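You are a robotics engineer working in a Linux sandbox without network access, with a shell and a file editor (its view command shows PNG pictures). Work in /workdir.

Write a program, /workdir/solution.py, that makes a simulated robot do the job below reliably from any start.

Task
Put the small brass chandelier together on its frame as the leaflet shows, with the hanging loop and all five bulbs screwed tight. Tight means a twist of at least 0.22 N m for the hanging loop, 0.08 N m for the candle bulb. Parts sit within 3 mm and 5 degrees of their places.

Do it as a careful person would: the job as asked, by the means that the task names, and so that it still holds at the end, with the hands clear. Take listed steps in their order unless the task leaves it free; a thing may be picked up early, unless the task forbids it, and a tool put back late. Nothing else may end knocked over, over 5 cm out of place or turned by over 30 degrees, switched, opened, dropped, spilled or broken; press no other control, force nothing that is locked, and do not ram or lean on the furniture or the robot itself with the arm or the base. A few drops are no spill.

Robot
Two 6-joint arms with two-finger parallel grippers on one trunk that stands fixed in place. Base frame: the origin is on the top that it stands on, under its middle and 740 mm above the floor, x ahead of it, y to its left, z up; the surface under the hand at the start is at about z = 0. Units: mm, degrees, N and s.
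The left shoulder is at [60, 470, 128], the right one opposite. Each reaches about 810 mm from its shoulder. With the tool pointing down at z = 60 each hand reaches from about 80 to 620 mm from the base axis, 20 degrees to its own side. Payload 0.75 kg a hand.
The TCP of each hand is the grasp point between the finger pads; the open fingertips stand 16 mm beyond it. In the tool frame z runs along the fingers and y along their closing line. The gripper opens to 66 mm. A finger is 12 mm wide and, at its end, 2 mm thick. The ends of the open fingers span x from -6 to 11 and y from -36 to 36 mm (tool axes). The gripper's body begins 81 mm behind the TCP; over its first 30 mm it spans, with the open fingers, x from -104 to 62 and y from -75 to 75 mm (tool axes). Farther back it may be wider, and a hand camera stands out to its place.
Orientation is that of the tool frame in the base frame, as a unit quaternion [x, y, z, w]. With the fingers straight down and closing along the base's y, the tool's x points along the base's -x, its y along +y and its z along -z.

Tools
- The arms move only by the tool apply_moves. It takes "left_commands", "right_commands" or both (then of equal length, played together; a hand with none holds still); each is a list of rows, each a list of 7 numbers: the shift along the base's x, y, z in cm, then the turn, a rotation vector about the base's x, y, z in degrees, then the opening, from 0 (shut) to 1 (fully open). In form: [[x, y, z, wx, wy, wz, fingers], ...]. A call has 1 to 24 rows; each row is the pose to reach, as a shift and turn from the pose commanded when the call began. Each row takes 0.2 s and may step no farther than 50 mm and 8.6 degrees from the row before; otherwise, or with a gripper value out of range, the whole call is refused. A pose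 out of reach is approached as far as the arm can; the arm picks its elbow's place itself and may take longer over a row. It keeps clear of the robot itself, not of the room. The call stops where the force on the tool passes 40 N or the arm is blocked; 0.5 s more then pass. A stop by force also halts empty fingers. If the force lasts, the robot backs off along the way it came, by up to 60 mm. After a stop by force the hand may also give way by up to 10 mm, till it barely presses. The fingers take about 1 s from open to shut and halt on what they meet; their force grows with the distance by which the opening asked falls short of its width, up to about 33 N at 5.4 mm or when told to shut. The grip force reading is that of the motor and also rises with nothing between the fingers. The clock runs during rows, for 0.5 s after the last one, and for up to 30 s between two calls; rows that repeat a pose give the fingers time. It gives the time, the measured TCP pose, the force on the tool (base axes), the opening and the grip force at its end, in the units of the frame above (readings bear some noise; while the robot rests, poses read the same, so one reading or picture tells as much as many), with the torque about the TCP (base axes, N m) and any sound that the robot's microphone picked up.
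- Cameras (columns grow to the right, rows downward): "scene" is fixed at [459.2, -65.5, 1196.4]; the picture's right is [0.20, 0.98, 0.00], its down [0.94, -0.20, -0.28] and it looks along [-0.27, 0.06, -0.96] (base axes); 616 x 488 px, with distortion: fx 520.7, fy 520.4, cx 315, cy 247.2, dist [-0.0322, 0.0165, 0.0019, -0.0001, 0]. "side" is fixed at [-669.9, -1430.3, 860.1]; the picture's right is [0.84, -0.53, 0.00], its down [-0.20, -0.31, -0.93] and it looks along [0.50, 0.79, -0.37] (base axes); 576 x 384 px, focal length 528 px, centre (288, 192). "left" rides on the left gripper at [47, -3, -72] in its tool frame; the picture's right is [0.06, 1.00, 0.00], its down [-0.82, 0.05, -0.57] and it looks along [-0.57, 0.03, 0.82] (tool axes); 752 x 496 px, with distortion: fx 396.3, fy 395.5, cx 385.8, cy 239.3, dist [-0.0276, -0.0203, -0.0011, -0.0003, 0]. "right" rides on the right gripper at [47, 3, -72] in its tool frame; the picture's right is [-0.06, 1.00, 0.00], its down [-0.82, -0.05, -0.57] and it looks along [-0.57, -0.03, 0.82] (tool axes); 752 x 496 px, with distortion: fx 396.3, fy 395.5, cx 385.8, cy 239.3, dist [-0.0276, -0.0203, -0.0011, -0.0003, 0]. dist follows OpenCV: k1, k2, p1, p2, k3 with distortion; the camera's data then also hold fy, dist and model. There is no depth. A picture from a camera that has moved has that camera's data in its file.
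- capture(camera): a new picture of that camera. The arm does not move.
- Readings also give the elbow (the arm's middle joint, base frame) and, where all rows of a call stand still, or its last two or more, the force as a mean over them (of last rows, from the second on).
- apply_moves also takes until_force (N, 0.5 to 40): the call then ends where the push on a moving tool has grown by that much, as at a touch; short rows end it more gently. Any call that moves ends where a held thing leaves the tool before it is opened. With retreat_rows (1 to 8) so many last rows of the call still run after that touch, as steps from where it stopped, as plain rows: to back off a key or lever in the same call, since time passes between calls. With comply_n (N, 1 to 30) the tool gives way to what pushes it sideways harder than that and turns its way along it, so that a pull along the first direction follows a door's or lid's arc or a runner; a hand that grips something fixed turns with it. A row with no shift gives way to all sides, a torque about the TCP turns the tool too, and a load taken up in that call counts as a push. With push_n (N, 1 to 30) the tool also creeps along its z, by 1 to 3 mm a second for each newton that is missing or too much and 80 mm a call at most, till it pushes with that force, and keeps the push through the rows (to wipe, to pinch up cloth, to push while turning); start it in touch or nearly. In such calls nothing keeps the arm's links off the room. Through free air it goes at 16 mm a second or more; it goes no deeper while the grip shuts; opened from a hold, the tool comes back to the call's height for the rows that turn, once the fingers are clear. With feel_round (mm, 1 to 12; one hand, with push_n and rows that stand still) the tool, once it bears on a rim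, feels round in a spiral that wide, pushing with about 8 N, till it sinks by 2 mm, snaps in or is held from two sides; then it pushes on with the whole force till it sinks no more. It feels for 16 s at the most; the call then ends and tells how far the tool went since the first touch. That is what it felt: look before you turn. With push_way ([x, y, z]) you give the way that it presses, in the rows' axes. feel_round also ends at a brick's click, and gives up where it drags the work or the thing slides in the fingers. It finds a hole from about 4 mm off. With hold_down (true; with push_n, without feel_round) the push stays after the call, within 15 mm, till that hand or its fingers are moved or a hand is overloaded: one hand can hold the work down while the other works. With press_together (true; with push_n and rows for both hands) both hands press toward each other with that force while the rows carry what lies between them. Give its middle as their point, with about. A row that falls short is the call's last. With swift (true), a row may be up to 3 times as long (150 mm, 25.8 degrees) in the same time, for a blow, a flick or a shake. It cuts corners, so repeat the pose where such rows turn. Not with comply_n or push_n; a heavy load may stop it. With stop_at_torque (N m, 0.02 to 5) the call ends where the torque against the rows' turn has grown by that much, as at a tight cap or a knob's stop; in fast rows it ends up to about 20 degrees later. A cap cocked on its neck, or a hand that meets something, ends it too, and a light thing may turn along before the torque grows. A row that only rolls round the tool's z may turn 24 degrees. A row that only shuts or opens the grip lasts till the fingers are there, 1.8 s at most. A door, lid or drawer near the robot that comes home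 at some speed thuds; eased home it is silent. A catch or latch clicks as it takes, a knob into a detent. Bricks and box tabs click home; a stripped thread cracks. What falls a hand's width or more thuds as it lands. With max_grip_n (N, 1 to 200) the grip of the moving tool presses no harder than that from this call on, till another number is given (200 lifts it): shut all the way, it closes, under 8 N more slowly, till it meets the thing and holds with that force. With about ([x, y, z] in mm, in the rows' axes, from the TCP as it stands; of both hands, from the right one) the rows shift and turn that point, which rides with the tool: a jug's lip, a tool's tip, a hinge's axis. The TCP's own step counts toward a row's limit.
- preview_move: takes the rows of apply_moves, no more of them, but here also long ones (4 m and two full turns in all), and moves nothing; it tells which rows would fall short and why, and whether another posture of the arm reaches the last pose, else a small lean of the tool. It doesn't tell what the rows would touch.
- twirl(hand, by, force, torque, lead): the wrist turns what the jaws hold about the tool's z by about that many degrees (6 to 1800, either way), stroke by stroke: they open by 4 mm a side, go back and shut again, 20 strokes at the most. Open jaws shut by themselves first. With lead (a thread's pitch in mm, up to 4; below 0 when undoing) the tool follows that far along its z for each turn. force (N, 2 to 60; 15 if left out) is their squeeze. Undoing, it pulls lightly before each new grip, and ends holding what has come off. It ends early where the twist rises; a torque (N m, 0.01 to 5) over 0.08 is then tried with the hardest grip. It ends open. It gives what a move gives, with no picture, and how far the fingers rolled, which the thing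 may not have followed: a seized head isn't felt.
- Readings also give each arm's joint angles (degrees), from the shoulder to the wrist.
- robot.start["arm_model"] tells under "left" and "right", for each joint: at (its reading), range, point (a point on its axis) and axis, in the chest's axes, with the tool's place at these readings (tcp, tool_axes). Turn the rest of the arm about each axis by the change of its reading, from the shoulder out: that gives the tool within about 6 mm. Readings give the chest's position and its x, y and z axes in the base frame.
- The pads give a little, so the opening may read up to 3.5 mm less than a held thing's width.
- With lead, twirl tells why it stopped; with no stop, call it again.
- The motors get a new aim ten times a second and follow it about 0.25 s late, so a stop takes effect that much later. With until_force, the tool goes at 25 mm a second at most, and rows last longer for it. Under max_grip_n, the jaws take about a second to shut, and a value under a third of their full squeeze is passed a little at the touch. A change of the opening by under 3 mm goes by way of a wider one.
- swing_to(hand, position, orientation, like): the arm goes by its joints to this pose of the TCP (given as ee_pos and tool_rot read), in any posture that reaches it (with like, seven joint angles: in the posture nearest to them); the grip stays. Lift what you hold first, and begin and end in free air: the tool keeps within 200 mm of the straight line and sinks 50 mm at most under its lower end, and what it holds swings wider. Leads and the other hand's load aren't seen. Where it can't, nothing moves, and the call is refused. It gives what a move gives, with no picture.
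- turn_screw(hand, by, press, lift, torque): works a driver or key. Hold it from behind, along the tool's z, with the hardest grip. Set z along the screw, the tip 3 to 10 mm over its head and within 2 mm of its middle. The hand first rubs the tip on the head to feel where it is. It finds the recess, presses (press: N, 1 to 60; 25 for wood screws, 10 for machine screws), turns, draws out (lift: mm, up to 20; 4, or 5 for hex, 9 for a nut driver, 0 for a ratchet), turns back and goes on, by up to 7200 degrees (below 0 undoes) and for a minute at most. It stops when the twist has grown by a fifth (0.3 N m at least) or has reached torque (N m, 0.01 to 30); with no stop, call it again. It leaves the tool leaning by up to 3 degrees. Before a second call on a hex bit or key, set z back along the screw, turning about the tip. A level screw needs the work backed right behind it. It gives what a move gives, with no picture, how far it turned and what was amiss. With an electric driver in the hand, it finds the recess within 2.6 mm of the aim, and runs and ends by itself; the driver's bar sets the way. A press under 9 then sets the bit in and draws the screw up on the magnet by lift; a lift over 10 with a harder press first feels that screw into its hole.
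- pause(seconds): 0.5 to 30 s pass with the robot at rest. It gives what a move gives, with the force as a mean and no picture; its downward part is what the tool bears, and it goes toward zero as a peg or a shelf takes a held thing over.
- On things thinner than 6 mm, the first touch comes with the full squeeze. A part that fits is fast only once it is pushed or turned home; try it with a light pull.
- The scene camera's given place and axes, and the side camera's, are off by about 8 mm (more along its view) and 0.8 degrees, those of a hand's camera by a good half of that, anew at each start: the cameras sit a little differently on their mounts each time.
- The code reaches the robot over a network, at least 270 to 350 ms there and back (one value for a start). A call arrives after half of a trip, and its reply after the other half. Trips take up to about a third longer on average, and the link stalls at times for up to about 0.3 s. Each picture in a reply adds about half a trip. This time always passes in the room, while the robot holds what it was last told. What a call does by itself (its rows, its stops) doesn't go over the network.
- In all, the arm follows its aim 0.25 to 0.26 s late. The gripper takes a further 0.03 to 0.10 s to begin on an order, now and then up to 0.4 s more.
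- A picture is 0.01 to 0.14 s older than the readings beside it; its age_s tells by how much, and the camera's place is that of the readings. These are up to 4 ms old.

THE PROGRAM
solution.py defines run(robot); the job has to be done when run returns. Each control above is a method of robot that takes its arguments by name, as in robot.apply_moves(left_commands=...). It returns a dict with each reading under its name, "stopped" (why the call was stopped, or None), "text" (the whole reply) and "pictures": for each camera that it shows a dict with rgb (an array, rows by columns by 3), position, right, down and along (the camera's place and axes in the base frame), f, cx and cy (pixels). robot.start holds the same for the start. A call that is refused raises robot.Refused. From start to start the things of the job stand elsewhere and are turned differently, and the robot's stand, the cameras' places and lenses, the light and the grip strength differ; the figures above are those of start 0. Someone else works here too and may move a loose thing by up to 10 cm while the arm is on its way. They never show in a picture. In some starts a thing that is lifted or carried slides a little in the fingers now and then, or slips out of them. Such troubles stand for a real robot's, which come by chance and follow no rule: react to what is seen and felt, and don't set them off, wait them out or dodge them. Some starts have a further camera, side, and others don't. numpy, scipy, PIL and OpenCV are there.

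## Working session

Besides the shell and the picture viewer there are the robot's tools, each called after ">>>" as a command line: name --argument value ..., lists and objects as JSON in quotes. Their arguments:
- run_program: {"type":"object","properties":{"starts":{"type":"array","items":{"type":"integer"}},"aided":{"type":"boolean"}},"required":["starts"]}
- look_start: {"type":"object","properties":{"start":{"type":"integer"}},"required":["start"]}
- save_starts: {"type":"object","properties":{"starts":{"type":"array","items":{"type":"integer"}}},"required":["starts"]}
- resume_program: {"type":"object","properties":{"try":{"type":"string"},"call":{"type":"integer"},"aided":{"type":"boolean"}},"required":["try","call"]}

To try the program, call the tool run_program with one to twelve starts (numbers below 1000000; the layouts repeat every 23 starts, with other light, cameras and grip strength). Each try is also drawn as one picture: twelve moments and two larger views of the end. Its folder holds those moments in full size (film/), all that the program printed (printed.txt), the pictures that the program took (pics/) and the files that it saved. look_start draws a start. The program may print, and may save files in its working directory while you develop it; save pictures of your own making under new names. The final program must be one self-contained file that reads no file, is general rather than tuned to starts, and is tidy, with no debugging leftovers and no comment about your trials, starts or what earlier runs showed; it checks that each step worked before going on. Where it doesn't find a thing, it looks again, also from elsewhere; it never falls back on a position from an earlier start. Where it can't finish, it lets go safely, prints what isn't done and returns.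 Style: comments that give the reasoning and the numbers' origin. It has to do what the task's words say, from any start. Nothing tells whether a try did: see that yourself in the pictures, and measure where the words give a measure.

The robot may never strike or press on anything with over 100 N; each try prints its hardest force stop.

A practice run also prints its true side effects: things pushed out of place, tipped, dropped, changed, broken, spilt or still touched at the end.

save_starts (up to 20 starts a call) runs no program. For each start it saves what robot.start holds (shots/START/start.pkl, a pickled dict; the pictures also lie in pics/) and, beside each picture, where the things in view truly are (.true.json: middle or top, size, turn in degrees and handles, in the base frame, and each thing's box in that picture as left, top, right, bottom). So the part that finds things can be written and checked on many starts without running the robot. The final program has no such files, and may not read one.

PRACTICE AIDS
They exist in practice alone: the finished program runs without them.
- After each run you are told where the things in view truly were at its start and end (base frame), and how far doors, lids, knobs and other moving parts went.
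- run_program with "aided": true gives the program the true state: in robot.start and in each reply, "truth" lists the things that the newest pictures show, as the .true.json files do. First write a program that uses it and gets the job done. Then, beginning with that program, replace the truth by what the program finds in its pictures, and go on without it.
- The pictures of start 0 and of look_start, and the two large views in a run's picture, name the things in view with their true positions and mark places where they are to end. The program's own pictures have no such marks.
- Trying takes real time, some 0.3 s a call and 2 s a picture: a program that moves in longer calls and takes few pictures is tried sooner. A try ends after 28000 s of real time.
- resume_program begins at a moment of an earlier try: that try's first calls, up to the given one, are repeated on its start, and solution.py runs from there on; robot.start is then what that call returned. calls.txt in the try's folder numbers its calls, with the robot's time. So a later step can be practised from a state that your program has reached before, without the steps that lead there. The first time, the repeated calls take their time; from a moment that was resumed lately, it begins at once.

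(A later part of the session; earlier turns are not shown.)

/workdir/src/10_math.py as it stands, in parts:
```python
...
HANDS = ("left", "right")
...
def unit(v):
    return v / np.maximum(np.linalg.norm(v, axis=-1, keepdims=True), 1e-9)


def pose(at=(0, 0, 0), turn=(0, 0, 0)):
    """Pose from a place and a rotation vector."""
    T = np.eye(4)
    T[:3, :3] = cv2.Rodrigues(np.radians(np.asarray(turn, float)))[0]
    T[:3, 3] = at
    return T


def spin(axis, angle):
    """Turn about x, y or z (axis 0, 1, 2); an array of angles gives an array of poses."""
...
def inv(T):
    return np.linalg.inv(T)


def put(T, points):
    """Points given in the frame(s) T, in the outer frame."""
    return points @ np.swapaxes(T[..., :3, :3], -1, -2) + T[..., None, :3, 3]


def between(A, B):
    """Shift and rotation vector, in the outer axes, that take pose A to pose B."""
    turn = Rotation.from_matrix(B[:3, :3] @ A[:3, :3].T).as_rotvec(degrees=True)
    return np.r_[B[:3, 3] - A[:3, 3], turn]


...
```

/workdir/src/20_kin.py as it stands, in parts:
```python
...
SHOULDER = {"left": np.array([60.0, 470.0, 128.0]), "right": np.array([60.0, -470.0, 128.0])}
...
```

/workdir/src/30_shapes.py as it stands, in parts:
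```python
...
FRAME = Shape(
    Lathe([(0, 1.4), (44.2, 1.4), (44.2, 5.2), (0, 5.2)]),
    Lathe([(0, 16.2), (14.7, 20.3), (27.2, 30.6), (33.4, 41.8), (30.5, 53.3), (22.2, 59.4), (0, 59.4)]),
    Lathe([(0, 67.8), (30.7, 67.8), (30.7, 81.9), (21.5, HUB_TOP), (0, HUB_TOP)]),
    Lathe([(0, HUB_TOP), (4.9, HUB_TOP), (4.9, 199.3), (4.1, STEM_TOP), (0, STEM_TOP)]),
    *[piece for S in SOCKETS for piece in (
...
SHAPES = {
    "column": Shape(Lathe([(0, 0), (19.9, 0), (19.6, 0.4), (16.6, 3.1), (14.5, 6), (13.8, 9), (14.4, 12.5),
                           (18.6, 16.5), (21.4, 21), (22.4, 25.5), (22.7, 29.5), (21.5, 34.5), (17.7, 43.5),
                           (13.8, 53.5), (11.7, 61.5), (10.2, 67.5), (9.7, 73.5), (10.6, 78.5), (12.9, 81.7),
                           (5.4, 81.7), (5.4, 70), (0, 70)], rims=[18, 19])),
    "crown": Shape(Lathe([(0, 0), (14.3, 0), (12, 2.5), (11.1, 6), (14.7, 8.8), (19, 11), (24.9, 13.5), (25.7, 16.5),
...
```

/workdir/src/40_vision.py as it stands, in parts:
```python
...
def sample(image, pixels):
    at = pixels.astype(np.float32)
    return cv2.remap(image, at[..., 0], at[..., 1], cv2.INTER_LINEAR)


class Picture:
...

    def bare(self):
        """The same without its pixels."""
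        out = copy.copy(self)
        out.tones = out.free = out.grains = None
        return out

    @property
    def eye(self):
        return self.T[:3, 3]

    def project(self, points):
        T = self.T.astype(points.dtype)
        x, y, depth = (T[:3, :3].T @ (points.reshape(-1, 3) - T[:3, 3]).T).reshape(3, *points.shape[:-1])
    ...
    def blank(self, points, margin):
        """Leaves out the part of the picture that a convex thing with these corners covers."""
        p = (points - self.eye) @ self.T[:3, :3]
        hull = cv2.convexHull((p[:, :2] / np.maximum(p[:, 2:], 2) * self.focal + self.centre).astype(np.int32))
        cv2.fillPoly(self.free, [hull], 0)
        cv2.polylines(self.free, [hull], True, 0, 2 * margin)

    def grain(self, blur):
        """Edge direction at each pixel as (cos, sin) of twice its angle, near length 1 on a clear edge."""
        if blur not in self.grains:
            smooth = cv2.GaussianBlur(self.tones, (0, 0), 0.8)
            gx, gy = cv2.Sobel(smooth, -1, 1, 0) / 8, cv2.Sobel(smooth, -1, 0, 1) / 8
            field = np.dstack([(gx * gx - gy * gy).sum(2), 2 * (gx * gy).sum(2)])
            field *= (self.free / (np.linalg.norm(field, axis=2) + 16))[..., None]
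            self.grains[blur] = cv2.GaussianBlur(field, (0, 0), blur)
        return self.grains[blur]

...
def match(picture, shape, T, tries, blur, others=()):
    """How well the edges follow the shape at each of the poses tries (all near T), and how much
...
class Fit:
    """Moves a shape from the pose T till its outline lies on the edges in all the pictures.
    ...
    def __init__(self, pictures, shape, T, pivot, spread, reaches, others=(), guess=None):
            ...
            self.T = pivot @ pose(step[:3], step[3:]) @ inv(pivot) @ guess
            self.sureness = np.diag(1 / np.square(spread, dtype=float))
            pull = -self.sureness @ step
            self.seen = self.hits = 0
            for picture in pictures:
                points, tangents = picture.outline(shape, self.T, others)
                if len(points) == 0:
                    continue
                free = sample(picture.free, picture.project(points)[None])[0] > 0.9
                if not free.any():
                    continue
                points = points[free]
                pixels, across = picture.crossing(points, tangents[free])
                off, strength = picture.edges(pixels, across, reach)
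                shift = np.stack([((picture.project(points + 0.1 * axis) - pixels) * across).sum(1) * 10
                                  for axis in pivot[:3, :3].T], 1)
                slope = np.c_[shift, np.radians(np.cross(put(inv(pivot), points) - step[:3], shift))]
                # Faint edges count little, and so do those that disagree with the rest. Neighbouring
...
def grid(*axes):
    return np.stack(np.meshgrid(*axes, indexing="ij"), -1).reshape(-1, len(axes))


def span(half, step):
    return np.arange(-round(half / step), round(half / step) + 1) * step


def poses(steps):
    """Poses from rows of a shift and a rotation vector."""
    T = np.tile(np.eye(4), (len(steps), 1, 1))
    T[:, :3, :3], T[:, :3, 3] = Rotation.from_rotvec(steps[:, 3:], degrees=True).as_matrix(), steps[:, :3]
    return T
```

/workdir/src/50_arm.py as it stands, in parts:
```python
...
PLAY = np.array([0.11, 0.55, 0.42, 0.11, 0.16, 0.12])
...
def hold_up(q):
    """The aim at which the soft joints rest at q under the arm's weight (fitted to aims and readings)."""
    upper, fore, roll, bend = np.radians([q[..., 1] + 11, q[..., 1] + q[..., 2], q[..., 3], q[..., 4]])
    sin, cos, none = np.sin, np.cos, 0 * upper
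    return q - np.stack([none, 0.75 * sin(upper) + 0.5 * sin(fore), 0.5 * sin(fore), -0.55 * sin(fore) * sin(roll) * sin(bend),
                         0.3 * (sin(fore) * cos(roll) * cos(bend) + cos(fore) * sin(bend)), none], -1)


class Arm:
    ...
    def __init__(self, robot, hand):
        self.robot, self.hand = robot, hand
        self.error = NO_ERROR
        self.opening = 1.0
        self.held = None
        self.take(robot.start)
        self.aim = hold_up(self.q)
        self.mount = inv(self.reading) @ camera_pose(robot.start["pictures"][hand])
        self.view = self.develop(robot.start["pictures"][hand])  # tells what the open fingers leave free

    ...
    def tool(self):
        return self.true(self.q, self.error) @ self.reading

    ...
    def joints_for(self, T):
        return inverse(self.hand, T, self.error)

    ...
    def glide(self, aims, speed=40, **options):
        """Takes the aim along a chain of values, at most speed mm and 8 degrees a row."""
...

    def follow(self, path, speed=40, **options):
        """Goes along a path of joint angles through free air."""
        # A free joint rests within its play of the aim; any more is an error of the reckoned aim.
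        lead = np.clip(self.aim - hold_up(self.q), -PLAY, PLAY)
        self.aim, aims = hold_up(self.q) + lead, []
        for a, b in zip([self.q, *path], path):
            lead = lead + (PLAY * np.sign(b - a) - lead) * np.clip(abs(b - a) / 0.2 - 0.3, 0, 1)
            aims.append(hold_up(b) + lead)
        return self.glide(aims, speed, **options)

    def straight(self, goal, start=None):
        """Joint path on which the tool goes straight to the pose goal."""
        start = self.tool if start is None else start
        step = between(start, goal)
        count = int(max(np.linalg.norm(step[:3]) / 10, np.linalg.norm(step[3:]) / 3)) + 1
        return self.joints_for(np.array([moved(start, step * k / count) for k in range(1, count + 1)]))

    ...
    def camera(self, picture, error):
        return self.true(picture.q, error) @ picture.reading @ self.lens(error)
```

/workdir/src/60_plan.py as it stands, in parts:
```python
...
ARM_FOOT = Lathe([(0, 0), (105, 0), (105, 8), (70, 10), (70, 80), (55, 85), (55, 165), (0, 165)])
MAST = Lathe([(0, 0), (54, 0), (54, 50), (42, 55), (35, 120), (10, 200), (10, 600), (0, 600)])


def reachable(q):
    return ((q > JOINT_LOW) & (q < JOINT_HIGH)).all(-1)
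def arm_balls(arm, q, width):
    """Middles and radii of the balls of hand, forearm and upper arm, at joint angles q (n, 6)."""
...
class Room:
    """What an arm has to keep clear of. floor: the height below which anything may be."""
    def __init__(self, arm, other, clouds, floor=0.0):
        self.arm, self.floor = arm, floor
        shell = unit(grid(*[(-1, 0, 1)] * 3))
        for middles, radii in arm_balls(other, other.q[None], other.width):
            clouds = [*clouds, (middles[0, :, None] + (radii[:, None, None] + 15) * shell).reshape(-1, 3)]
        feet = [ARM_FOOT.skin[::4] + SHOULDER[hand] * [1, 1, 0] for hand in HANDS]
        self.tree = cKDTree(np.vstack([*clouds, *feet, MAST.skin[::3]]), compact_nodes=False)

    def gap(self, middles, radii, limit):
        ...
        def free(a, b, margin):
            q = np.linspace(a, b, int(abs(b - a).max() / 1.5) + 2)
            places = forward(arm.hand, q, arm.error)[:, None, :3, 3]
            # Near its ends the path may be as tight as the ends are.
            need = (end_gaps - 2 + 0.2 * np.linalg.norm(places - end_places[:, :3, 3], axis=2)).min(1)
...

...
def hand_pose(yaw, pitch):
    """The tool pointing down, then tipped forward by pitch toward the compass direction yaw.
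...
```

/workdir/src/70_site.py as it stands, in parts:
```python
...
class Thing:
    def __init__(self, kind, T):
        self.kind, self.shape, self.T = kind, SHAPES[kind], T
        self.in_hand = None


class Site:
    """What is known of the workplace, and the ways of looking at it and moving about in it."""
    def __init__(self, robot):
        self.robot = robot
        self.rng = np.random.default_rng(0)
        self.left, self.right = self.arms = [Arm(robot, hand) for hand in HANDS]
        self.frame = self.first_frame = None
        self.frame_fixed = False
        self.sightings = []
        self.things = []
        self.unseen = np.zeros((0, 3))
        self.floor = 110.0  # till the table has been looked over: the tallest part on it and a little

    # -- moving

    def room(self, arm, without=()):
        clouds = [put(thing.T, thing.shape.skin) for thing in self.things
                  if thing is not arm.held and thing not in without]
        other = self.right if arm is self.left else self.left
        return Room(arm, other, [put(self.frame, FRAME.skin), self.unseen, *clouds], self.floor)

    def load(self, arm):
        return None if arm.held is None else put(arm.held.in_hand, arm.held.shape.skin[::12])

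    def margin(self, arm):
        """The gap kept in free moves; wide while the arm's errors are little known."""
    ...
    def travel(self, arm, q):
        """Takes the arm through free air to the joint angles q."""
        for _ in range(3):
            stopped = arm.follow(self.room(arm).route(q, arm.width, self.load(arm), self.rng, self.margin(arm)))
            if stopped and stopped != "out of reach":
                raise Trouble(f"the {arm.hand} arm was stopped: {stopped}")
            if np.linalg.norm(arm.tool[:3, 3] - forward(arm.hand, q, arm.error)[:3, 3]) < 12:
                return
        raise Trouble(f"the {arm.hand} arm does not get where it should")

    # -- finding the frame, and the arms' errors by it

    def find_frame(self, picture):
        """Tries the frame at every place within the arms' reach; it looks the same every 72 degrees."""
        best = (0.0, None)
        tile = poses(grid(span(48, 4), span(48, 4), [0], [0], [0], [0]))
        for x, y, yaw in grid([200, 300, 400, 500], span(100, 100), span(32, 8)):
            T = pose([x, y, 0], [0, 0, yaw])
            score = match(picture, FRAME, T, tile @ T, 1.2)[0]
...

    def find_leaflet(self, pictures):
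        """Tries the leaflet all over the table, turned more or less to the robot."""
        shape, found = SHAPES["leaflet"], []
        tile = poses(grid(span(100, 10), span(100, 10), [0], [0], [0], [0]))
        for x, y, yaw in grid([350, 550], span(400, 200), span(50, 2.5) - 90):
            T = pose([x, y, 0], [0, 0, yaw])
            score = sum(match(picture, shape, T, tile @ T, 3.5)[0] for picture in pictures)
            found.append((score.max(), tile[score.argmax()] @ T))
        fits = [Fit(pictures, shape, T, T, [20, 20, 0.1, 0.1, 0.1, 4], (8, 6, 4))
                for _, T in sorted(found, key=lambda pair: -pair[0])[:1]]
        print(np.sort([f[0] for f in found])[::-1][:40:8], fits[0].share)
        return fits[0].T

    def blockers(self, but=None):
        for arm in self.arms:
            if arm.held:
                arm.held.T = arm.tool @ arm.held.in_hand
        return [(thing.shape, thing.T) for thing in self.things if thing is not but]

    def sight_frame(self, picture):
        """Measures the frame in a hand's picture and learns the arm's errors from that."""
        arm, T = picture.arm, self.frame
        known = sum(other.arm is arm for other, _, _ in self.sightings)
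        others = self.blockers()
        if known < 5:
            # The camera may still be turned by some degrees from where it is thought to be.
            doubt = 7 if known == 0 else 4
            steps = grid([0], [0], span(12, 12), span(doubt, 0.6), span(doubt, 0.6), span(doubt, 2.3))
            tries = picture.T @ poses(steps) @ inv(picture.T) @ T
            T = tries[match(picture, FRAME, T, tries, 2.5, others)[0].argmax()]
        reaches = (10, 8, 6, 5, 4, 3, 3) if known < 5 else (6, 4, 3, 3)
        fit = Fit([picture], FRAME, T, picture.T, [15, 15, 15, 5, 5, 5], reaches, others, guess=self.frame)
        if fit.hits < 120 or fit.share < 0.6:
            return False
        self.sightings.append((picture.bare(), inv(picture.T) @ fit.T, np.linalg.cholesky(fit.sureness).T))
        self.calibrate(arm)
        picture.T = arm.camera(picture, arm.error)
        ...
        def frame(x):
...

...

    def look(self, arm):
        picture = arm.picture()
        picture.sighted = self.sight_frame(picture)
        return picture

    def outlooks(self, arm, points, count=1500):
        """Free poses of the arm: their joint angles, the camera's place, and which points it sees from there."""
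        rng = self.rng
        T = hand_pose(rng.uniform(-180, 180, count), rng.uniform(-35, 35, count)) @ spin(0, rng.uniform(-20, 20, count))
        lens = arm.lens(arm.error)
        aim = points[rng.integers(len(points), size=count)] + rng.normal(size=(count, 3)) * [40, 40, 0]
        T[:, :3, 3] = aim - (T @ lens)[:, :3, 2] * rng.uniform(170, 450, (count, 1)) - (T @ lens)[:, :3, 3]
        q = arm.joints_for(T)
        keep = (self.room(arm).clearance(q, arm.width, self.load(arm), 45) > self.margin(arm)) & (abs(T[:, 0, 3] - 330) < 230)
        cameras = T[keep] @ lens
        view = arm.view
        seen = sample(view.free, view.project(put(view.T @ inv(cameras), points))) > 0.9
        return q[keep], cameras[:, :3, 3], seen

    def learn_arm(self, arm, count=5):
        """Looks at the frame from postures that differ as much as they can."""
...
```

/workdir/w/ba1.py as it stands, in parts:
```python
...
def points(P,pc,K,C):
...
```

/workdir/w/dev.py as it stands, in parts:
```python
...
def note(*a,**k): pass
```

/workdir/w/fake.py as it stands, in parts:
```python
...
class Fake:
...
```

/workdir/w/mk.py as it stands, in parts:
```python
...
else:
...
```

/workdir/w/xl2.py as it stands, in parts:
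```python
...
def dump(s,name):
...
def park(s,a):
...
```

```bash
cd /workdir; sed -n '14,75p' runs/023_start14/printed.txt | cut -c1-200; ls runs/023_start14 runs/023_start14/pics | head -70 | tr '\n' ' '
```

```text
63 grip crown [377. 369.   0.] yaw,pitch,placing (165.0 35.0 21.5) score 35.58 
67 spot crown [ 0.3 -0.7  0.5  0.3 -0.1  0. ] 112 0.95 [k6] est-truth [ 0.3 -0.8  0.1] tilt 0
69 spot crown [ 3.3 -2.5 -0.8  0.   0.   0. ] 231 0.07 [k7] est-truth [ 5.5 57.7 -0.7] tilt 0
lost
73 grip crown [375. 308.   0.] yaw,pitch,placing (-22.5 35.0 21.5) score 35.58 
76 spot crown [ 0.1  0.9  0.5 -0.3  0.1  0. ] 115 0.97 [k8] est-truth [0.1 0.9 0.1] tilt 0
78 spot crown [ 0.1  0.1 -0.3  0.2 -0.2  0. ] 237 0.85 [k9] est-truth [ 0.1  1.  -0.3] tilt 0
81 shut 48.5 [ 0.2  0.3 -0.4 -0.2  0.2 -0. ] 
83 held [-1.4  1.6  1.4  0.   0.1 -0. ] 187 0.87 [k10] est-truth [ 0.2  0.7 -0.1] tilt 0
86 held [ 0.   0.  -0.   0.  -0.2 -0.2] 186 0.91 [k11] est-truth [ 0.3 -0.1 -0.6] tilt 0
86 local [-0.  -0.2 -0.1  0.1  0.   0.1] 406 0.9 [k12]
92   foot [0.2 0.2 3.5] tilt [ 0.1 -0.2] F [ 1.2 -0.8  0.5] w 48.5 
93   foot [ 0.3 -0.6 -9.4] tilt [-0.2  0.1] F [ 2.6 -3.3  1.2] w 48.5 
93   foot [ 0.3 -0.6 -9.4] tilt [-0.2  0.1] F [ 2.6 -3.3  1.2] w 48.5 
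93   foot [ 0.3 -0.6 -9.4] tilt [-0.2  0.1] F [ 2.6 -3.3  1.2] w 48.5 
94   foot [  0.5  -1.2 -34.4] tilt [-0.2  0.8] F [ 1.5 -0.9  3.1] w 48.5 
98 spot crown [ 0.9  1.5  0.7 -0.1  0.1 -0. ] 117 0.84 [k13] est-truth [0.9 1.5 0.3] tilt 0
98 grip loop [311. 449.   0.] yaw,pitch,placing (-180 35.0 20.0) score 41.5 
102 spot loop [-0.5 -0.7 -0.1  0.1  0.1 -0. ] 130 0.88 [k14] est-truth [-0.5 -0.7 -0.7] tilt 0
104 spot loop [-0.2 -0.2  0.1  0.  -0.2  0.3] 270 0.8 [k15] est-truth [-0.8 -0.9 -0.6] tilt 0
108 shut 6.0 [ 1.6 -0.2  1.1 -0.  -0.2 -0.1] 
110 held [ 3.1  0.1 -2.5  0.4  0.2  0.5] 176 0.78 [k16] est-truth [-0.4 -0.2 -0.9] tilt 0
113 held [-0.3 -0.1  0.2  0.1  2.5  0.3] 175 0.65 [k17] est-truth [-1.   0.3 -0.4] tilt 1
113 local [-0.3 -0.3 -0.2 -0.1 -0.  -0. ] 278 0.91 [k18]
119   foot [-0.1  1.3  5.7] tilt [0.2 0.2] F [-1.5  1.6 -1.7] w 6.0 
120   foot [-0.2 -0.1 -1.6] tilt [-0.3  0.9] F [-2.8  3.6  9.7] w 6.0 
  TEXT 121 the left tool went since the first touch: [0.2, -0.7, -0.7]
121   foot [ 0.3 -0.8 -2.2] tilt [-1.   1.2] F [-0.6 -0.   6.8] w 6.0 
121   foot [ 0.3 -0.8 -2.2] tilt [-1.   1.2] F [-0.6 -0.   6.8] w 6.0 
121   foot [ 0.3 -0.8 -2.2] tilt [-1.   1.2] F [-0.6 -0.   6.8] w 6.0 
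   truth {'centre': [300.0, 10.0, 228.0], 'yaw': 127.0, 'tilt': 0, 'foot_top_z': [201.0, 255.0]}
123 turned None [ 0.5 -1.1  3.7  0.1 -0.4  0.2] [-5.5 13.4  9.3] [-5. -5.  4.] 
   truth {'centre': [300.0, 10.0, 228.0], 'yaw': 109.0, 'tilt': 0, 'foot_top_z': [201.0, 255.0]}
125 turned None [ 1.1 -1.6  3.5 -0.1  0.1  0.1] [-5.8 11.8  9.7] [-5.  2.  8.] 
   truth {'centre': [300.0, 10.0, 228.0], 'yaw': 90.0, 'tilt': 0, 'foot_top_z': [201.0, 255.0]}
127 turned None [ 1.  -2.2  3.1 -0.5 -0.2  0. ] [-3.8 10.1 11.2] [ 2.  3. 12.] 
   truth {'centre': [300.0, 10.0, 228.0], 'yaw': 70.0, 'tilt': 0, 'foot_top_z': [200.0, 255.0]}
129 pull 0.16 [-1.6 -0.3 -4.6] 
   truth {'centre': [300.0, 10.0, 228.0], 'yaw': 68.0, 'tilt': 0, 'foot_top_z': [201.0, 255.0]}
   truth {'centre': [300.0, 10.0, 228.0], 'yaw': 68.0, 'tilt': 0, 'foot_top_z': [201.0, 255.0]}
133 stroke 180.0 30.0 45 
MARK loopfree 134
136 shut 19.5 [-1.2 -1.3 -8.6 -0.2  0.7 -0.4] [20. 11. 11.] 
137 turned None [-2.  -2.2 -8.8  0.9 -0.7 -1.3] [-6.3  6.9 -3.5] [-35.  -8.  13.] 19.3 
142 shut 6.2 [ 3.4  1.6 -4.7 -0.7 -0.9  0.6] [ 2. -9.  0.] 
143 turned None [-6.1 -4.3 -4.9  0.6 -0.4 -1.1] [-6.6  5.  -4.8] [-6. -9. 16.] 6.2 
   truth {'centre': [300.0, 10.0, 226.0], 'yaw': 29.0, 'tilt': 0, 'foot_top_z': [199.0, 253.0]}
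150 shut 5.7 [ 0.9 -0.3 -2.  -0.2 -0.   0.1] [7. 0. 3.] 
151 turned None [-3.6 -2.8 -2.5  0.1 -0.2 -0.4] [-5.6  2.4  0.2] [-7.  1.  9.] 5.7 
156 shut 5.7 [-1.1 -0.6  2.4 -0.9 -0.1  0.3] [-17.  -1.   0.] 
157 turned None [ 0.5 -0.4  2.9 -1.3 -0.2  0.5] [-2.1  0.3  0.1] [11. -7. 16.] 2.0 
   truth {'centre': [300.0, 10.0, 224.0], 'yaw': 30.0, 'tilt': 0, 'foot_top_z': [197.0, 251.0]}
163 shut 5.7 [-0.  -0.5  0.6 -0.1 -0.4  0.1] [ 1. -2. 11.] 
164 turned None [-2.9 -2.3  0.3 -0.3 -0.4 -0. ] [-4.9  1.9 -0.3] [ -2. -11.  11.] 5.9 
169 shut 5.8 [ 0.8  1.   6.1 -0.5 -0.1  0.2] [ 5. -5. -2.] 
170 turned None [-3.6 -3.7  5.2 -1.5 -0.4  0.1] [-3.3  0.3  1.1] [-13.   3.  11.] 5.8 
   truth {'centre': [300.0, 10.0, 223.0], 'yaw': 34.0, 'tilt': 0, 'foot_top_z': [196.0, 250.0]}
176 shut 5.6 [ 0.8  0.9  5.6 -0.5 -0.3  0.1] [ 8. -3. -3.] 
177 turned None [-3.4 -3.3  5.  -1.2 -0.3  0.3] [-3.  -1.1  0.8] [-7. -3. 11.] 5.5 
182 shut 6.0 [1.  1.2 2.  0.1 0.1 0.2] [ 3. -1.  7.] 
183 turned None [-3.2 -2.   2.   0.2 -0.2  0.2] [-3.3  1.5  0.1] [-5. -8. 14.] 5.6 
   truth {'centre': [300.0, 10.0, 221.0], 'yaw': 29.0, 'tilt': 0, 'foot_top_z': [194.0, 248.0]}
runs/023_start14: calls.txt film film.png kept.pkl log.pkl loopfree.pkl pics printed.txt solution.py  runs/023_start14/pics: 048_left.json 048_left.png 049_right.json 049_right.png 055_left.json 055_left.png 057_left.json 057_left.png 065_left.json 065_left.png 068_left.json 068_left.png 085_left.json 085_left.png 090_left.json 090_left.png 092_left.json 092_left.png 097_left.json 097_left.png 100_left.json 100_left.png 102_left.json 102_left.png 108_left.json 108_left.png 112_left.json 112_left.png 125_left.json 125_left.png 130_left.json 130_left.png 132_left.json 132_left.png 139_left.json 139_left.png 142_left.json 142_left.png 153_left.json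 153_left.png 155_left.json 155_left.png 157_left.json 157_left.png 159_left.json 159_left.png 161_left.json 161_left.png 165_left.json 165_left.png 178_left.json 178_left.png 194_left.json 194_left.png 208_left.json 208_left.png 223_left.json 223_left.png 
```

View /workdir/runs/023_start14/film.png

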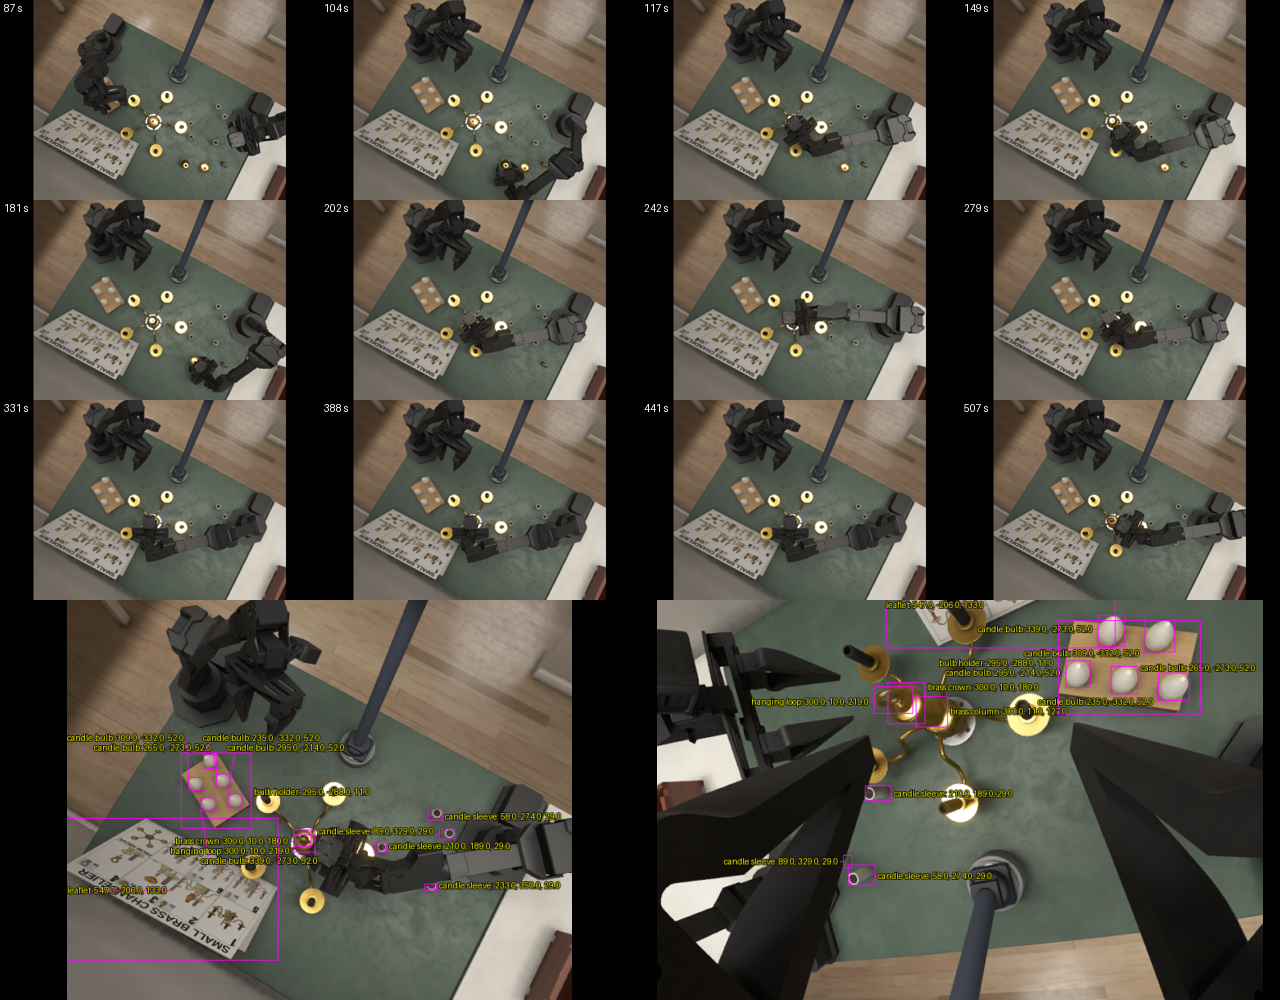

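```bash
cd /workdir; python3 - <<'EOF'
p='/workdir/src/50_arm.py'; s=open(p).read()
a=s.index('    def follow(self'); b=s.index('    def straight(self')
s=s[:a]+'''    def follow(self, path, speed=40, touching=False, **options):
        """Goes along a path of joint angles, which ends in free air unless touching is set."""
        lead, aims = np.clip(self.aim - hold_up(self.q), -PLAY, PLAY), []
        for a, b in zip([self.q, *path], path):
            lead = lead + (PLAY * np.sign(b - a) - lead) * np.clip(abs(b - a) / 0.2 - 0.3, 0, 1)
            aims.append(hold_up(b) + lead)
        stopped = self.glide(aims, speed, **options)
        if not touching:
            # A free joint rests within its play of the aim; any more is an error of the reckoned aim.
            self.aim = hold_up(self.q) + np.clip(self.aim - hold_up(self.q), -PLAY, PLAY)
        return stopped

'''+s[b:]
open(p,'w').write(s)

p='/workdir/src/40_vision.py'; s=open(p).read()
s=s.replace('''    def grain(self, blur):''','''    def blank_balls(self, middles, radii):
        """The same for a set of balls."""
        depth = (middles - self.eye) @ self.T[:3, 2]
        radii = np.broadcast_to(radii, depth.shape)
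        ahead = depth > radii
        for pixel, radius in zip(self.project(middles[ahead]), (radii / depth)[ahead] * self.focal[0]):
            cv2.circle(self.free, (int(pixel[0]), int(pixel[1])), int(radius) + 2, 0, -1)

    def shows(self, points):
        return sample(self.free, self.project(points).reshape(-1, points.shape[-2], 2)).reshape(points.shape[:-1]) > 0.9

    def grain(self, blur):''')
s=s.replace('''                free = sample(picture.free, picture.project(points)[None])[0] > 0.9
''','''                free = picture.shows(points)
''')
s=s.replace('''    def bare(self):
        """The same without its pixels."""
        out = copy.copy(self)
        out.tones = out.free = out.grains = None
        return out
''','''    def bare(self):
        """The same without its pixels."""
        out = copy.copy(self)
        out.tones = out.free = out.grains = None
        return out

    def twin(self):
        """The same, to blank more of it."""
        out = copy.copy(self)
        out.free, out.grains = self.free.copy(), {}
        return out
''')
open(p,'w').write(s)

p='/workdir/src/70_site.py'; s=open(p).read()
s=s.replace('''        self.in_hand = None

''','''        self.in_hand = None
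        self.placed = False

''',1)
a=s.index('    def find_leaflet'); b=s.index('    def blockers')
s=s[:a]+s[b:]
s=s.replace('''        self.unseen = np.zeros((0, 3))
        self.floor = 110.0  # till the table has been looked over: the tallest part on it and a little
''','''        self.floor = 0.0
''')
s=s.replace('''        other = self.right if arm is self.left else self.left
        return Room(arm, other, [put(self.frame, FRAME.skin), self.unseen, *clouds], self.floor)
''','''        if self.frame is not None:
            clouds.append(put(self.frame, FRAME.skin))
        return Room(arm, self.other(arm), clouds, self.floor)
''')
s=s.replace('''    # -- moving
''','''    # -- moving

    def other(self, arm):
        return self.right if arm is self.left else self.left
''')
s=s.replace('''    # -- finding the frame''','''    def park(self, arm):
        """Takes the arm up and aside, out of the way of the other one."""
        side = np.sign(SHOULDER[arm.hand][1])
        T = pose([230, 400 * side, 340]) @ hand_pose(-20 * side, 25)
        if np.linalg.norm(between(arm.tool, T)) > 30:
            self.travel(arm, arm.joints_for(T))

    # -- finding the frame''')
s=s.replace('''        seen = sample(view.free, view.project(put(view.T @ inv(cameras), points))) > 0.9
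        return q[keep], cameras[:, :3, 3], seen
''','''        return q[keep], cameras[:, :3, 3], view.shows(put(view.T @ inv(cameras), points))
''')
open(p,'w').write(s)
EOF
cat > src/75_search.py <<'EOF'


# -------------------------------------------------------- finding the parts

STOCK = {"bulb": 5, "column": 1, "crown": 1, "loop": 1, "sleeve": 5}
# Points over the part of the table that a hand can reach.
TABLE = grid(np.arange(0, 560, 50.0), span(550, 50), [25.0])


class Search(Site):
    def uncluttered(self, picture):
        """The picture without the robot, the frame and what is on it, and the leaflet."""
        out = picture.twin()
        out.blank_balls(put(self.frame, FRAME.skin[::3]), 4.0)
        for middles, radii in picture.robot:
            out.blank_balls(middles, radii)
        for thing in self.things:
            if thing.placed or thing.kind == "leaflet":
                out.blank(put(thing.T, thing.shape.skin[::5]), 2)
        return out

    def look_over(self, arm, points, most):
        """Takes pictures till each of the points has been seen from three sides."""
        q, eyes, seen = self.outlooks(arm, points)
        sight = eyes[:, None] - points
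        worth = seen * np.clip(1.6 - np.linalg.norm(sight, axis=2) / 450, 0, 1)
        need, pictures = np.full(len(points), 2.2), []
        while len(q) and len(pictures) < most and (need > 0).mean() > 0.1:
            gain = worth @ need.clip(0) ** 2
            k = (gain / (1 + np.linalg.norm(q - arm.q, axis=1) / 600)).argmax()
            self.travel(arm, q[k])
            pictures.append(self.look(arm))
            shown = self.uncluttered(pictures[-1]).shows(points)
            need -= worth[k] * np.where(shown, 1, 0.3)
            # Looking again along nearly the same line tells little more.
            worth = worth * np.where(seen[k] & ((unit(sight) * unit(sight[k])).sum(2) > np.cos(np.radians(18))), 0.2, 1)
        return pictures

    def begin(self):
        """Finds the frame, learns the arms' errors and finds all else on the table."""
        self.floor = SHAPES["leaflet"].skin[:, 2].max()  # nothing on the table is taller
        scene = Picture(self.robot.start["pictures"]["scene"])
        self.frame = self.first_frame = self.find_frame(scene)
        note("frame", self.frame[:3, 3])  #DBG
        pictures = [arm.view for arm in self.arms]
        for picture in pictures:
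            picture.robot = self.body()
            picture.sighted = self.sight_frame(picture)
        for arm in sorted(self.arms, key=lambda arm: -abs(arm.tool[1, 3])):
            self.park(arm)
        for arm in self.arms:
            pictures += self.learn_arm(arm)
            self.park(arm)
        return pictures
EOF
python3 - <<'EOF'
p='/workdir/src/70_site.py'; s=open(p).read()
s=s.replace('''        picture = arm.picture()
        picture.sighted = self.sight_frame(picture)
        return picture
''','''        picture = arm.picture()
        picture.robot = self.body()
        picture.sighted = self.sight_frame(picture)
        return picture
''')
s=s.replace('''    def look(self, arm):''','''    def body(self):
        """The robot as sets of balls."""
        return [(middles[0], radii) for arm in self.arms for middles, radii in arm_balls(arm, arm.q[None], arm.width)[1:]] + [
            (ROBOT_FIXED, 10.0)]

    def look(self, arm):''')
open(p,'w').write(s)
p='/workdir/src/60_plan.py'; s=open(p).read()
s=s.replace('''(0, 600)])

''','''(0, 600)])
ROBOT_FIXED = np.vstack([MAST.skin[::3], *[ARM_FOOT.skin[::4] + SHOULDER[hand] * [1, 1, 0] for hand in HANDS]])

''',1)
s=s.replace('''        feet = [ARM_FOOT.skin[::4] + SHOULDER[hand] * [1, 1, 0] for hand in HANDS]
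        self.tree = cKDTree(np.vstack([*clouds, *feet, MAST.skin[::3]]), compact_nodes=False)
''','''        self.tree = cKDTree(np.vstack([*clouds, ROBOT_FIXED]), compact_nodes=False)
''')
open(p,'w').write(s)
EOF
cat > /tmp/t2.py <<'EOF'
import sys; sys.path.insert(0,'/workdir/w')
from fake import *
for st in list(range(23))+[23,32,42,55,65,1000,1003,500019,777777]:
    r=Fake(st); s=Site(r); t0=time.time(); F=s.find_frame(Picture(r.start['pictures']['scene']))
    if F is None: print(st,None); continue
    s.frame=s.first_frame=F; ok=[s.sight_frame(a.view) for a in s.arms]
    print(st,F[:2,3].round(0),round(np.degrees(np.arctan2(F[1,0],F[0,0])),1),ok,s.frame[:2,3].round(0),round(time.time()-t0,1),end=' | ')
EOF
OMP_NUM_THREADS=1 python3 /tmp/t2.py
```

```text
0 [297.  21.] 0.0 [True, True] [301.  11.] 5.2 | 1 [312.   8.] -0.6 [True, False] [303.  15.] 4.5 | 2 [310.  27.] -0.2 [False, True] [306.   8.] 4.6 | 3 [305.   4.] 0.3 [True, True] [305.  10.] 5.7 | 4 [283.   7.] 0.1 [True, True] [297.   7.] 5.1 | 5 [302. -10.] -0.6 [True, True] [295.   8.] 5.9 | 6 [305.  21.] 0.0 [True, True] [303.  16.] 5.1 | 7 [301.   4.] -0.1 [True, False] [301.  14.] 4.5 | 8 [292.   1.] 0.1 [True, True] [309.   7.] 5.0 | 9 [336.  -5.] -0.3 [True, True] [348.  14.] 6.2 | 10 [299.  -7.] 0.1 [False, True] [303.   5.] 4.8 | 11 [299.   9.] -0.1 [True, True] [300.   8.] 5.5 | 12 [364.   5.] 0.3 [True, True] [347.  13.] 5.5 | 13 [290.  -8.] -0.0 [True, True] [301.   5.] 5.5 | 14 [304.  14.] 0.3 [True, True] [303.   6.] 5.9 | 15 [307.   4.] 0.2 [True, False] [302.   7.] 4.8 | 16 [287.  -5.] -0.4 [True, True] [305.   6.] 6.0 | 17 [303.  11.] -0.1 [True, True] [304.  11.] 5.4 | 18 [300. -12.] 0.2 [True, True] [309.   3.] 5.1 | 19 [290.  10.] -0.1 [True, True] [302.  17.] 5.4 | 20 [287.  23.] 0.7 [True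, True] [297.  11.] 5.6 | 21 [300.  13.] -0.9 [True, True] [298.  15.] 5.5 | 22 [299.  -4.] 0.0 [True, True] [298.   2.] 5.2 | 23 [285.  -7.] 0.2 [True, True] [300.   9.] 5.5 | 32 [356.  12.] 0.3 [True, True] [350.  13.] 5.3 | 42 [273.  19.] -0.1 [False, True] [295.  14.] 6.3 | 55 [352.  15.] -0.2 [True, False] [351.  11.] 4.4 | 65 [284.   6.] 0.3 [True, True] [299.   9.] 4.9 | 1000 [288.  11.] -0.1 [True, True] [297.   6.] 5.3 | 1003 [298.  17.] -0.1 [True, True] [299.  10.] 5.6 | 500019 [293.  28.] 0.8 [True, True] [293.  12.] 5.3 | 777777 [342. -17.] -0.1 [True, True] [352.   7.] 4.9 | 
```

```bash
cd /workdir; python3 - <<'EOF'
p='/workdir/src/70_site.py'; s=open(p).read()
a=s.index('    def body(self)'); b=s.index('    def outlooks')
s=s[:a]+'''    def body(self, but=None):
        """The robot as sets of balls, but for the hand of one arm."""
        return [(ROBOT_FIXED, 10.0)] + [(middles[0], radii) for arm in self.arms
                                        for middles, radii in arm_balls(arm, arm.q[None], arm.width)[arm is but:]]

    def look(self, arm, picture=None):
        picture = picture or arm.picture()
        picture.robot = self.body(arm)
        picture.sighted = self.sight_frame(picture)
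        return picture

'''+s[b:]
open(p,'w').write(s)
p='/workdir/src/75_search.py'; s=open(p).read()
s=s.replace('''class Search(Site):
''','''def likely(pictures, shape, rests, points, step, count):
    """The poses near the points at which the edges in the pictures best follow the shape's outline,
    with their scores, best first. rests: the ways it may stand or lie; step: the search grid's."""
    shifts = grid(span(12 * step, step), span(12 * step, step), [0], [0], [0], [0])
    tile, found = poses(shifts), []
    for x, y in np.unique(np.round(points[:, :2] / (25 * step)), axis=0) * 25 * step:
        near = [picture for picture in pictures if picture.shows(shifts[::4, :3] + [x, y, shape.middle[2]]).any()]
        for T in pose([x, y, 0]) @ rests if near else ():
            tries = tile @ T
            score, seen = np.sum([match(picture, shape, T, tries, 1 + step / 3) for picture in near], 0)
            score = score / (seen + 1)  # what few pictures show counts less
            for _ in range(3):
                k = score.argmax()
                found.append((score[k], tries[k]))
                score[np.linalg.norm(shifts - shifts[k], axis=1) < 8 * step] = 0
    best = []
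    for score, T in sorted(found, key=lambda pair: -pair[0]):
        if len(best) < count and all(np.linalg.norm((T - U)[:2, 3]) > 8 * step for _, U in best):
            best.append((score, T))
    return best


class Search(Site):
''')
a=s.index('    def begin(self)')
s=s[:a]+'''    def find_leaflet(self, pictures):
        """It stands beyond the frame's middle, turned more or less to the robot."""
        shape = SHAPES["leaflet"]
        score, T = likely([self.uncluttered(picture) for picture in pictures], shape, spin(2, span(48, 4) - 90),
                          TABLE[(TABLE[:, 0] > 400) & (abs(TABLE[:, 1]) < 400)] + [50, 0, 0], 8, 1)[0]
        fit = Fit(pictures, shape, T, T, [20, 20, 0.1, 0.1, 0.1, 4], (8, 6, 4), [(FRAME, self.frame)])
        note("leaflet", score, fit.T[:2, 3], np.degrees(np.arctan2(fit.T[1, 0], fit.T[0, 0])), fit.seen, fit.share)  #DBG
        self.things.append(Thing("leaflet", fit.T))

    def begin(self):
        """Finds the frame, learns the arms' errors and finds all else on the table."""
        self.floor = SHAPES["leaflet"].skin[:, 2].max()  # nothing on the table is taller
        scene = Picture(self.robot.start["pictures"]["scene"])
        scene.robot = self.body()
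        self.frame = self.first_frame = self.find_frame(scene)
        pictures = [self.look(arm, arm.view) for arm in self.arms]
        for arm in sorted(self.arms, key=lambda arm: -abs(arm.tool[1, 3])):
            self.park(arm)
        for arm in self.arms:
            pictures += self.learn_arm(arm)
            self.park(arm)
        for picture in pictures:
            picture.T = picture.arm.camera(picture, picture.arm.error)
        scene.T = self.frame @ inv(self.first_frame) @ scene.T
        note("frame", self.frame[:3, 3], [picture.sighted for picture in pictures])  #DBG
        self.find_leaflet([scene] + pictures)
        self.floor = SHAPES["bulb"].skin[:, 2].max() + 10  # the tallest loose part, in its holder
        for arm in self.arms:
            pictures += self.look_over(arm, TABLE[TABLE[:, 1] * SHOULDER[arm.hand][1] >= 0], 7)
            self.park(arm)
        for picture in pictures:
            picture.T = picture.arm.camera(picture, picture.arm.error)
        note("frame", self.frame[:3, 3], [picture.sighted for picture in pictures])  #DBG
        self.frame_fixed = True
        return [scene] + pictures
'''
open(p,'w').write(s)
EOF
cat > w/x10.py <<'EOF'
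def xrun(robot):
    s=Search(robot); P=s.begin()
    pickle.dump(dict(frame=s.frame,leaflet=s.things[0].T,err=[a.error for a in s.arms],pics=[dict(T=p.T,given=p.given,robot=p.robot,free=np.packbits(p.free>.5),hand=p.arm.hand if hasattr(p,'arm') else 'scene',sighted=getattr(p,'sighted',0)) for p in P]),open('survey.pkl','wb'))
EOF
python3 w/mk.py w/x10.py
```

```text
(no output)
```

>>> run_program --starts '[1,7,9,19]'

```text
start 1: the program ran to its end; ended at 187 s after 56 calls; force stops 0; side effects: none; picture: runs/024_start1/film.png
truly, at the start (base frame, mm): brass column middle [258.0, 202.0, 41.0], turned -100.0 degrees; brass crown middle [455.0, 323.0, 12.0], turned -89.0 degrees; candle sleeve middle [127.0, 283.0, 29.0], turned -127.0 degrees; candle sleeve middle [142.0, 363.0, 29.0], turned -91.0 degrees; candle sleeve middle [115.0, 170.0, 29.0], turned -114.0 degrees; candle sleeve middle [357.0, 235.0, 29.0], turned -121.0 degrees; candle sleeve middle [352.0, 323.0, 29.0], turned -104.0 degrees; hanging loop middle [280.0, 337.0, 27.0], turned -90.0 degrees; candle bulb middle [313.0, -115.0, 52.0], turned -86.0 degrees; candle bulb middle [317.0, -181.0, 52.0], turned -86.0 degrees; candle bulb middle [322.0, -247.0, 52.0], turned -86.0 degrees; candle bulb middle [381.0, -143.0, 52.0], turned -86.0 degrees; candle bulb middle [385.0, -209.0, 52.0], turned -86.0 degrees; leaflet middle [541.0, -263.0, 133.0], turned -92.0 degrees; bulb holder middle [350.0, -179.0, 11.0], turned -86.0 degrees
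truly, at the end (base frame, mm): brass column middle [258.0, 202.0, 41.0], turned -100.0 degrees; brass crown middle [455.0, 323.0, 12.0], turned -89.0 degrees; candle sleeve middle [127.0, 283.0, 29.0], turned -127.0 degrees; candle sleeve middle [142.0, 363.0, 29.0], turned -91.0 degrees; candle sleeve middle [115.0, 170.0, 29.0], turned -114.0 degrees; candle sleeve middle [357.0, 235.0, 29.0], turned -121.0 degrees; candle sleeve middle [352.0, 323.0, 29.0], turned -104.0 degrees; hanging loop middle [280.0, 337.0, 27.0], turned -90.0 degrees; candle bulb middle [313.0, -115.0, 52.0], turned -86.0 degrees; candle bulb middle [317.0, -181.0, 52.0], turned -86.0 degrees; candle bulb middle [322.0, -247.0, 52.0], turned -86.0 degrees; candle bulb middle [381.0, -143.0, 52.0], turned -86.0 degrees; candle bulb middle [385.0, -209.0, 52.0], turned -86.0 degrees; bulb holder middle [350.0, -179.0, 11.0], turned -86.0 degrees; leaflet middle [541.0, -263.0, 133.0], turned -92.0 degrees; tall side middle [270.0, 724.0, 51.0], turned 0.0 degrees
26 frame [296.3   6.8   0. ] [True, False, True, True, True, True, True, True, True, True, True, True] 
26 leaflet 0.26 [ 534.8 -271. ] -93.15 722 0.66 
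56 frame [295.9   6.3   0. ] [True, False, True, True, True, True, True, True, True, True, True, True, False, True, False, False, True, True, True, True, False, False, True, True, True, False] 
cpu 62 calls 56

start 7: the program ran to its end; ended at 198 s after 57 calls; force stops 0; side effects: none; picture: runs/024_start7/film.png
truly, at the start (base frame, mm): brass column middle [239.0, 231.0, 41.0], turned -96.0 degrees; brass crown middle [324.0, 252.0, 12.0], turned -70.0 degrees; candle sleeve middle [57.0, 260.0, 29.0], turned -63.0 degrees; candle sleeve middle [285.0, 398.0, 29.0], turned -62.0 degrees; candle sleeve middle [175.0, 207.0, 29.0], turned -106.0 degrees; candle sleeve middle [233.0, 368.0, 29.0], turned -73.0 degrees; candle sleeve middle [158.0, 296.0, 29.0], turned -54.0 degrees; hanging loop middle [433.0, 312.0, 27.0], turned -72.0 degrees; candle bulb middle [186.0, -165.0, 52.0], turned -94.0 degrees; candle bulb middle [182.0, -231.0, 52.0], turned -94.0 degrees; candle bulb middle [178.0, -296.0, 52.0], turned -94.0 degrees; candle bulb middle [250.0, -202.0, 52.0], turned -94.0 degrees; candle bulb middle [246.0, -268.0, 52.0], turned -94.0 degrees; leaflet middle [436.0, -280.0, 133.0], turned -78.0 degrees; bulb holder middle [215.0, -233.0, 11.0], turned -94.0 degrees
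truly, at the end (base frame, mm): brass column middle [239.0, 231.0, 41.0], turned -96.0 degrees; brass crown middle [324.0, 252.0, 12.0], turned -70.0 degrees; candle sleeve middle [57.0, 260.0, 29.0], turned -63.0 degrees; candle sleeve middle [285.0, 398.0, 29.0], turned -62.0 degrees; candle sleeve middle [175.0, 207.0, 29.0], turned -106.0 degrees; candle sleeve middle [233.0, 368.0, 29.0], turned -73.0 degrees; candle sleeve middle [158.0, 296.0, 29.0], turned -54.0 degrees; hanging loop middle [433.0, 312.0, 27.0], turned -72.0 degrees; candle bulb middle [186.0, -165.0, 52.0], turned -94.0 degrees; candle bulb middle [182.0, -231.0, 52.0], turned -94.0 degrees; candle bulb middle [178.0, -296.0, 52.0], turned -94.0 degrees; candle bulb middle [250.0, -202.0, 52.0], turned -94.0 degrees; candle bulb middle [246.0, -268.0, 52.0], turned -94.0 degrees; leaflet middle [436.0, -280.0, 133.0], turned -78.0 degrees; bulb holder middle [215.0, -233.0, 11.0], turned -94.0 degrees; tall side middle [270.0, 724.0, 51.0], turned 0.0 degrees
27 frame [296.2  11.3  -0. ] [True, False, True, True, True, True, True, True, True, True, True, True] 
27 leaflet 0.23 [ 432.7 -278.7] -78.24 1024 0.57 
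57 frame [296.6  11.4  -0. ] [True, False, True, True, True, True, True, True, True, True, True, True, True, True, True, True, False, True, True, False, False, True, True, False, True, True] 
cpu 68 calls 57

start 9: the program ran to its end; ended at 198 s after 56 calls; force stops 0; side effects: none; picture: runs/024_start9/film.png
truly, at the start (base frame, mm): brass column middle [260.0, 141.0, 41.0], turned -56.0 degrees; brass crown middle [473.0, 241.0, 12.0], turned -74.0 degrees; candle sleeve middle [213.0, 428.0, 29.0], turned -86.0 degrees; candle sleeve middle [132.0, 328.0, 29.0], turned -95.0 degrees; candle sleeve middle [167.0, 205.0, 29.0], turned -111.0 degrees; candle sleeve middle [215.0, 321.0, 29.0], turned -102.0 degrees; candle sleeve middle [207.0, 269.0, 29.0], turned -107.0 degrees; hanging loop middle [266.0, 457.0, 27.0], turned -84.0 degrees; candle bulb middle [313.0, -173.0, 52.0], turned -121.0 degrees; candle bulb middle [279.0, -229.0, 52.0], turned -121.0 degrees; candle bulb middle [245.0, -285.0, 52.0], turned -121.0 degrees; candle bulb middle [352.0, -235.0, 52.0], turned -121.0 degrees; candle bulb middle [318.0, -291.0, 52.0], turned -121.0 degrees; bulb holder middle [307.0, -246.0, 11.0], turned -121.0 degrees; leaflet middle [563.0, -288.0, 133.0], turned -89.0 degrees
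truly, at the end (base frame, mm): brass column middle [260.0, 141.0, 41.0], turned -56.0 degrees; brass crown middle [473.0, 241.0, 12.0], turned -74.0 degrees; candle sleeve middle [213.0, 428.0, 29.0], turned -86.0 degrees; candle sleeve middle [132.0, 328.0, 29.0], turned -95.0 degrees; candle sleeve middle [167.0, 205.0, 29.0], turned -111.0 degrees; candle sleeve middle [215.0, 321.0, 29.0], turned -102.0 degrees; candle sleeve middle [207.0, 269.0, 29.0], turned -107.0 degrees; hanging loop middle [266.0, 457.0, 27.0], turned -84.0 degrees; candle bulb middle [313.0, -173.0, 52.0], turned -121.0 degrees; candle bulb middle [279.0, -229.0, 52.0], turned -121.0 degrees; candle bulb middle [245.0, -285.0, 52.0], turned -121.0 degrees; candle bulb middle [352.0, -235.0, 52.0], turned -121.0 degrees; candle bulb middle [318.0, -291.0, 52.0], turned -121.0 degrees; bulb holder middle [307.0, -246.0, 11.0], turned -121.0 degrees; leaflet middle [563.0, -288.0, 133.0], turned -89.0 degrees; tall side middle [320.0, 724.0, 51.0], turned 0.0 degrees
26 frame [351.4  14.2  -0. ] [True, True, True, True, True, True, True, True, True, True, True, True] 
26 leaflet 0.27 [ 567.6 -282.2] -87.75 651 0.55 
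56 frame [351.5  13.9  -0. ] [True, True, True, True, True, True, True, True, True, True, True, True, False, True, False, True, True, False, False, True, True, True, True, False, False, True] 
cpu 69 calls 56

start 19: the program ran to its end; ended at 201 s after 59 calls; force stops 0; side effects: none; picture: runs/024_start19/film.png
truly, at the start (base frame, mm): brass column middle [375.0, 201.0, 41.0], turned -126.0 degrees; brass crown middle [425.0, 351.0, 12.0], turned -54.0 degrees; candle sleeve middle [123.0, 243.0, 12.0], turned 110.0 degrees; candle sleeve middle [43.0, 252.0, 29.0], turned -93.0 degrees; candle sleeve middle [186.0, 295.0, 29.0], turned -109.0 degrees; candle sleeve middle [145.0, 347.0, 29.0], turned -89.0 degrees; candle sleeve middle [179.0, 173.0, 29.0], turned -86.0 degrees; hanging loop middle [354.0, 463.0, 27.0], turned -61.0 degrees; candle bulb middle [214.0, -256.0, 52.0], turned -58.0 degrees; candle bulb middle [249.0, -312.0, 52.0], turned -58.0 degrees; candle bulb middle [283.0, -368.0, 52.0], turned -58.0 degrees; candle bulb middle [288.0, -249.0, 52.0], turned -58.0 degrees; candle bulb middle [322.0, -306.0, 52.0], turned -58.0 degrees; bulb holder middle [277.0, -295.0, 11.0], turned -58.0 degrees; leaflet middle [552.0, -263.0, 133.0], turned -89.0 degrees
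truly, at the end (base frame, mm): brass column middle [375.0, 201.0, 41.0], turned -126.0 degrees; brass crown middle [425.0, 351.0, 12.0], turned -54.0 degrees; candle sleeve middle [123.0, 243.0, 12.0], turned 110.0 degrees; candle sleeve middle [43.0, 252.0, 29.0], turned -93.0 degrees; candle sleeve middle [186.0, 295.0, 29.0], turned -109.0 degrees; candle sleeve middle [145.0, 347.0, 29.0], turned -89.0 degrees; candle sleeve middle [179.0, 173.0, 29.0], turned -86.0 degrees; hanging loop middle [354.0, 463.0, 27.0], turned -61.0 degrees; candle bulb middle [214.0, -256.0, 52.0], turned -58.0 degrees; candle bulb middle [249.0, -312.0, 52.0], turned -58.0 degrees; candle bulb middle [283.0, -368.0, 52.0], turned -58.0 degrees; candle bulb middle [288.0, -249.0, 52.0], turned -58.0 degrees; candle bulb middle [322.0, -306.0, 52.0], turned -58.0 degrees; bulb holder middle [277.0, -295.0, 11.0], turned -58.0 degrees; leaflet middle [552.0, -263.0, 133.0], turned -89.0 degrees; tall side middle [270.0, 724.0, 51.0], turned 0.0 degrees
27 frame [300.6  14.2  -0. ] [True, True, True, True, True, True, True, True, True, True, True, True] 
27 leaflet 0.25 [ 557.6 -256.5] -89.33 579 0.48 
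59 frame [300.6  14.3  -0. ] [True, True, True, True, True, True, True, True, True, True, True, True, False, True, False, True, True, False, False, False, True, True, True, False, True, False] 
cpu 61 calls 59
```

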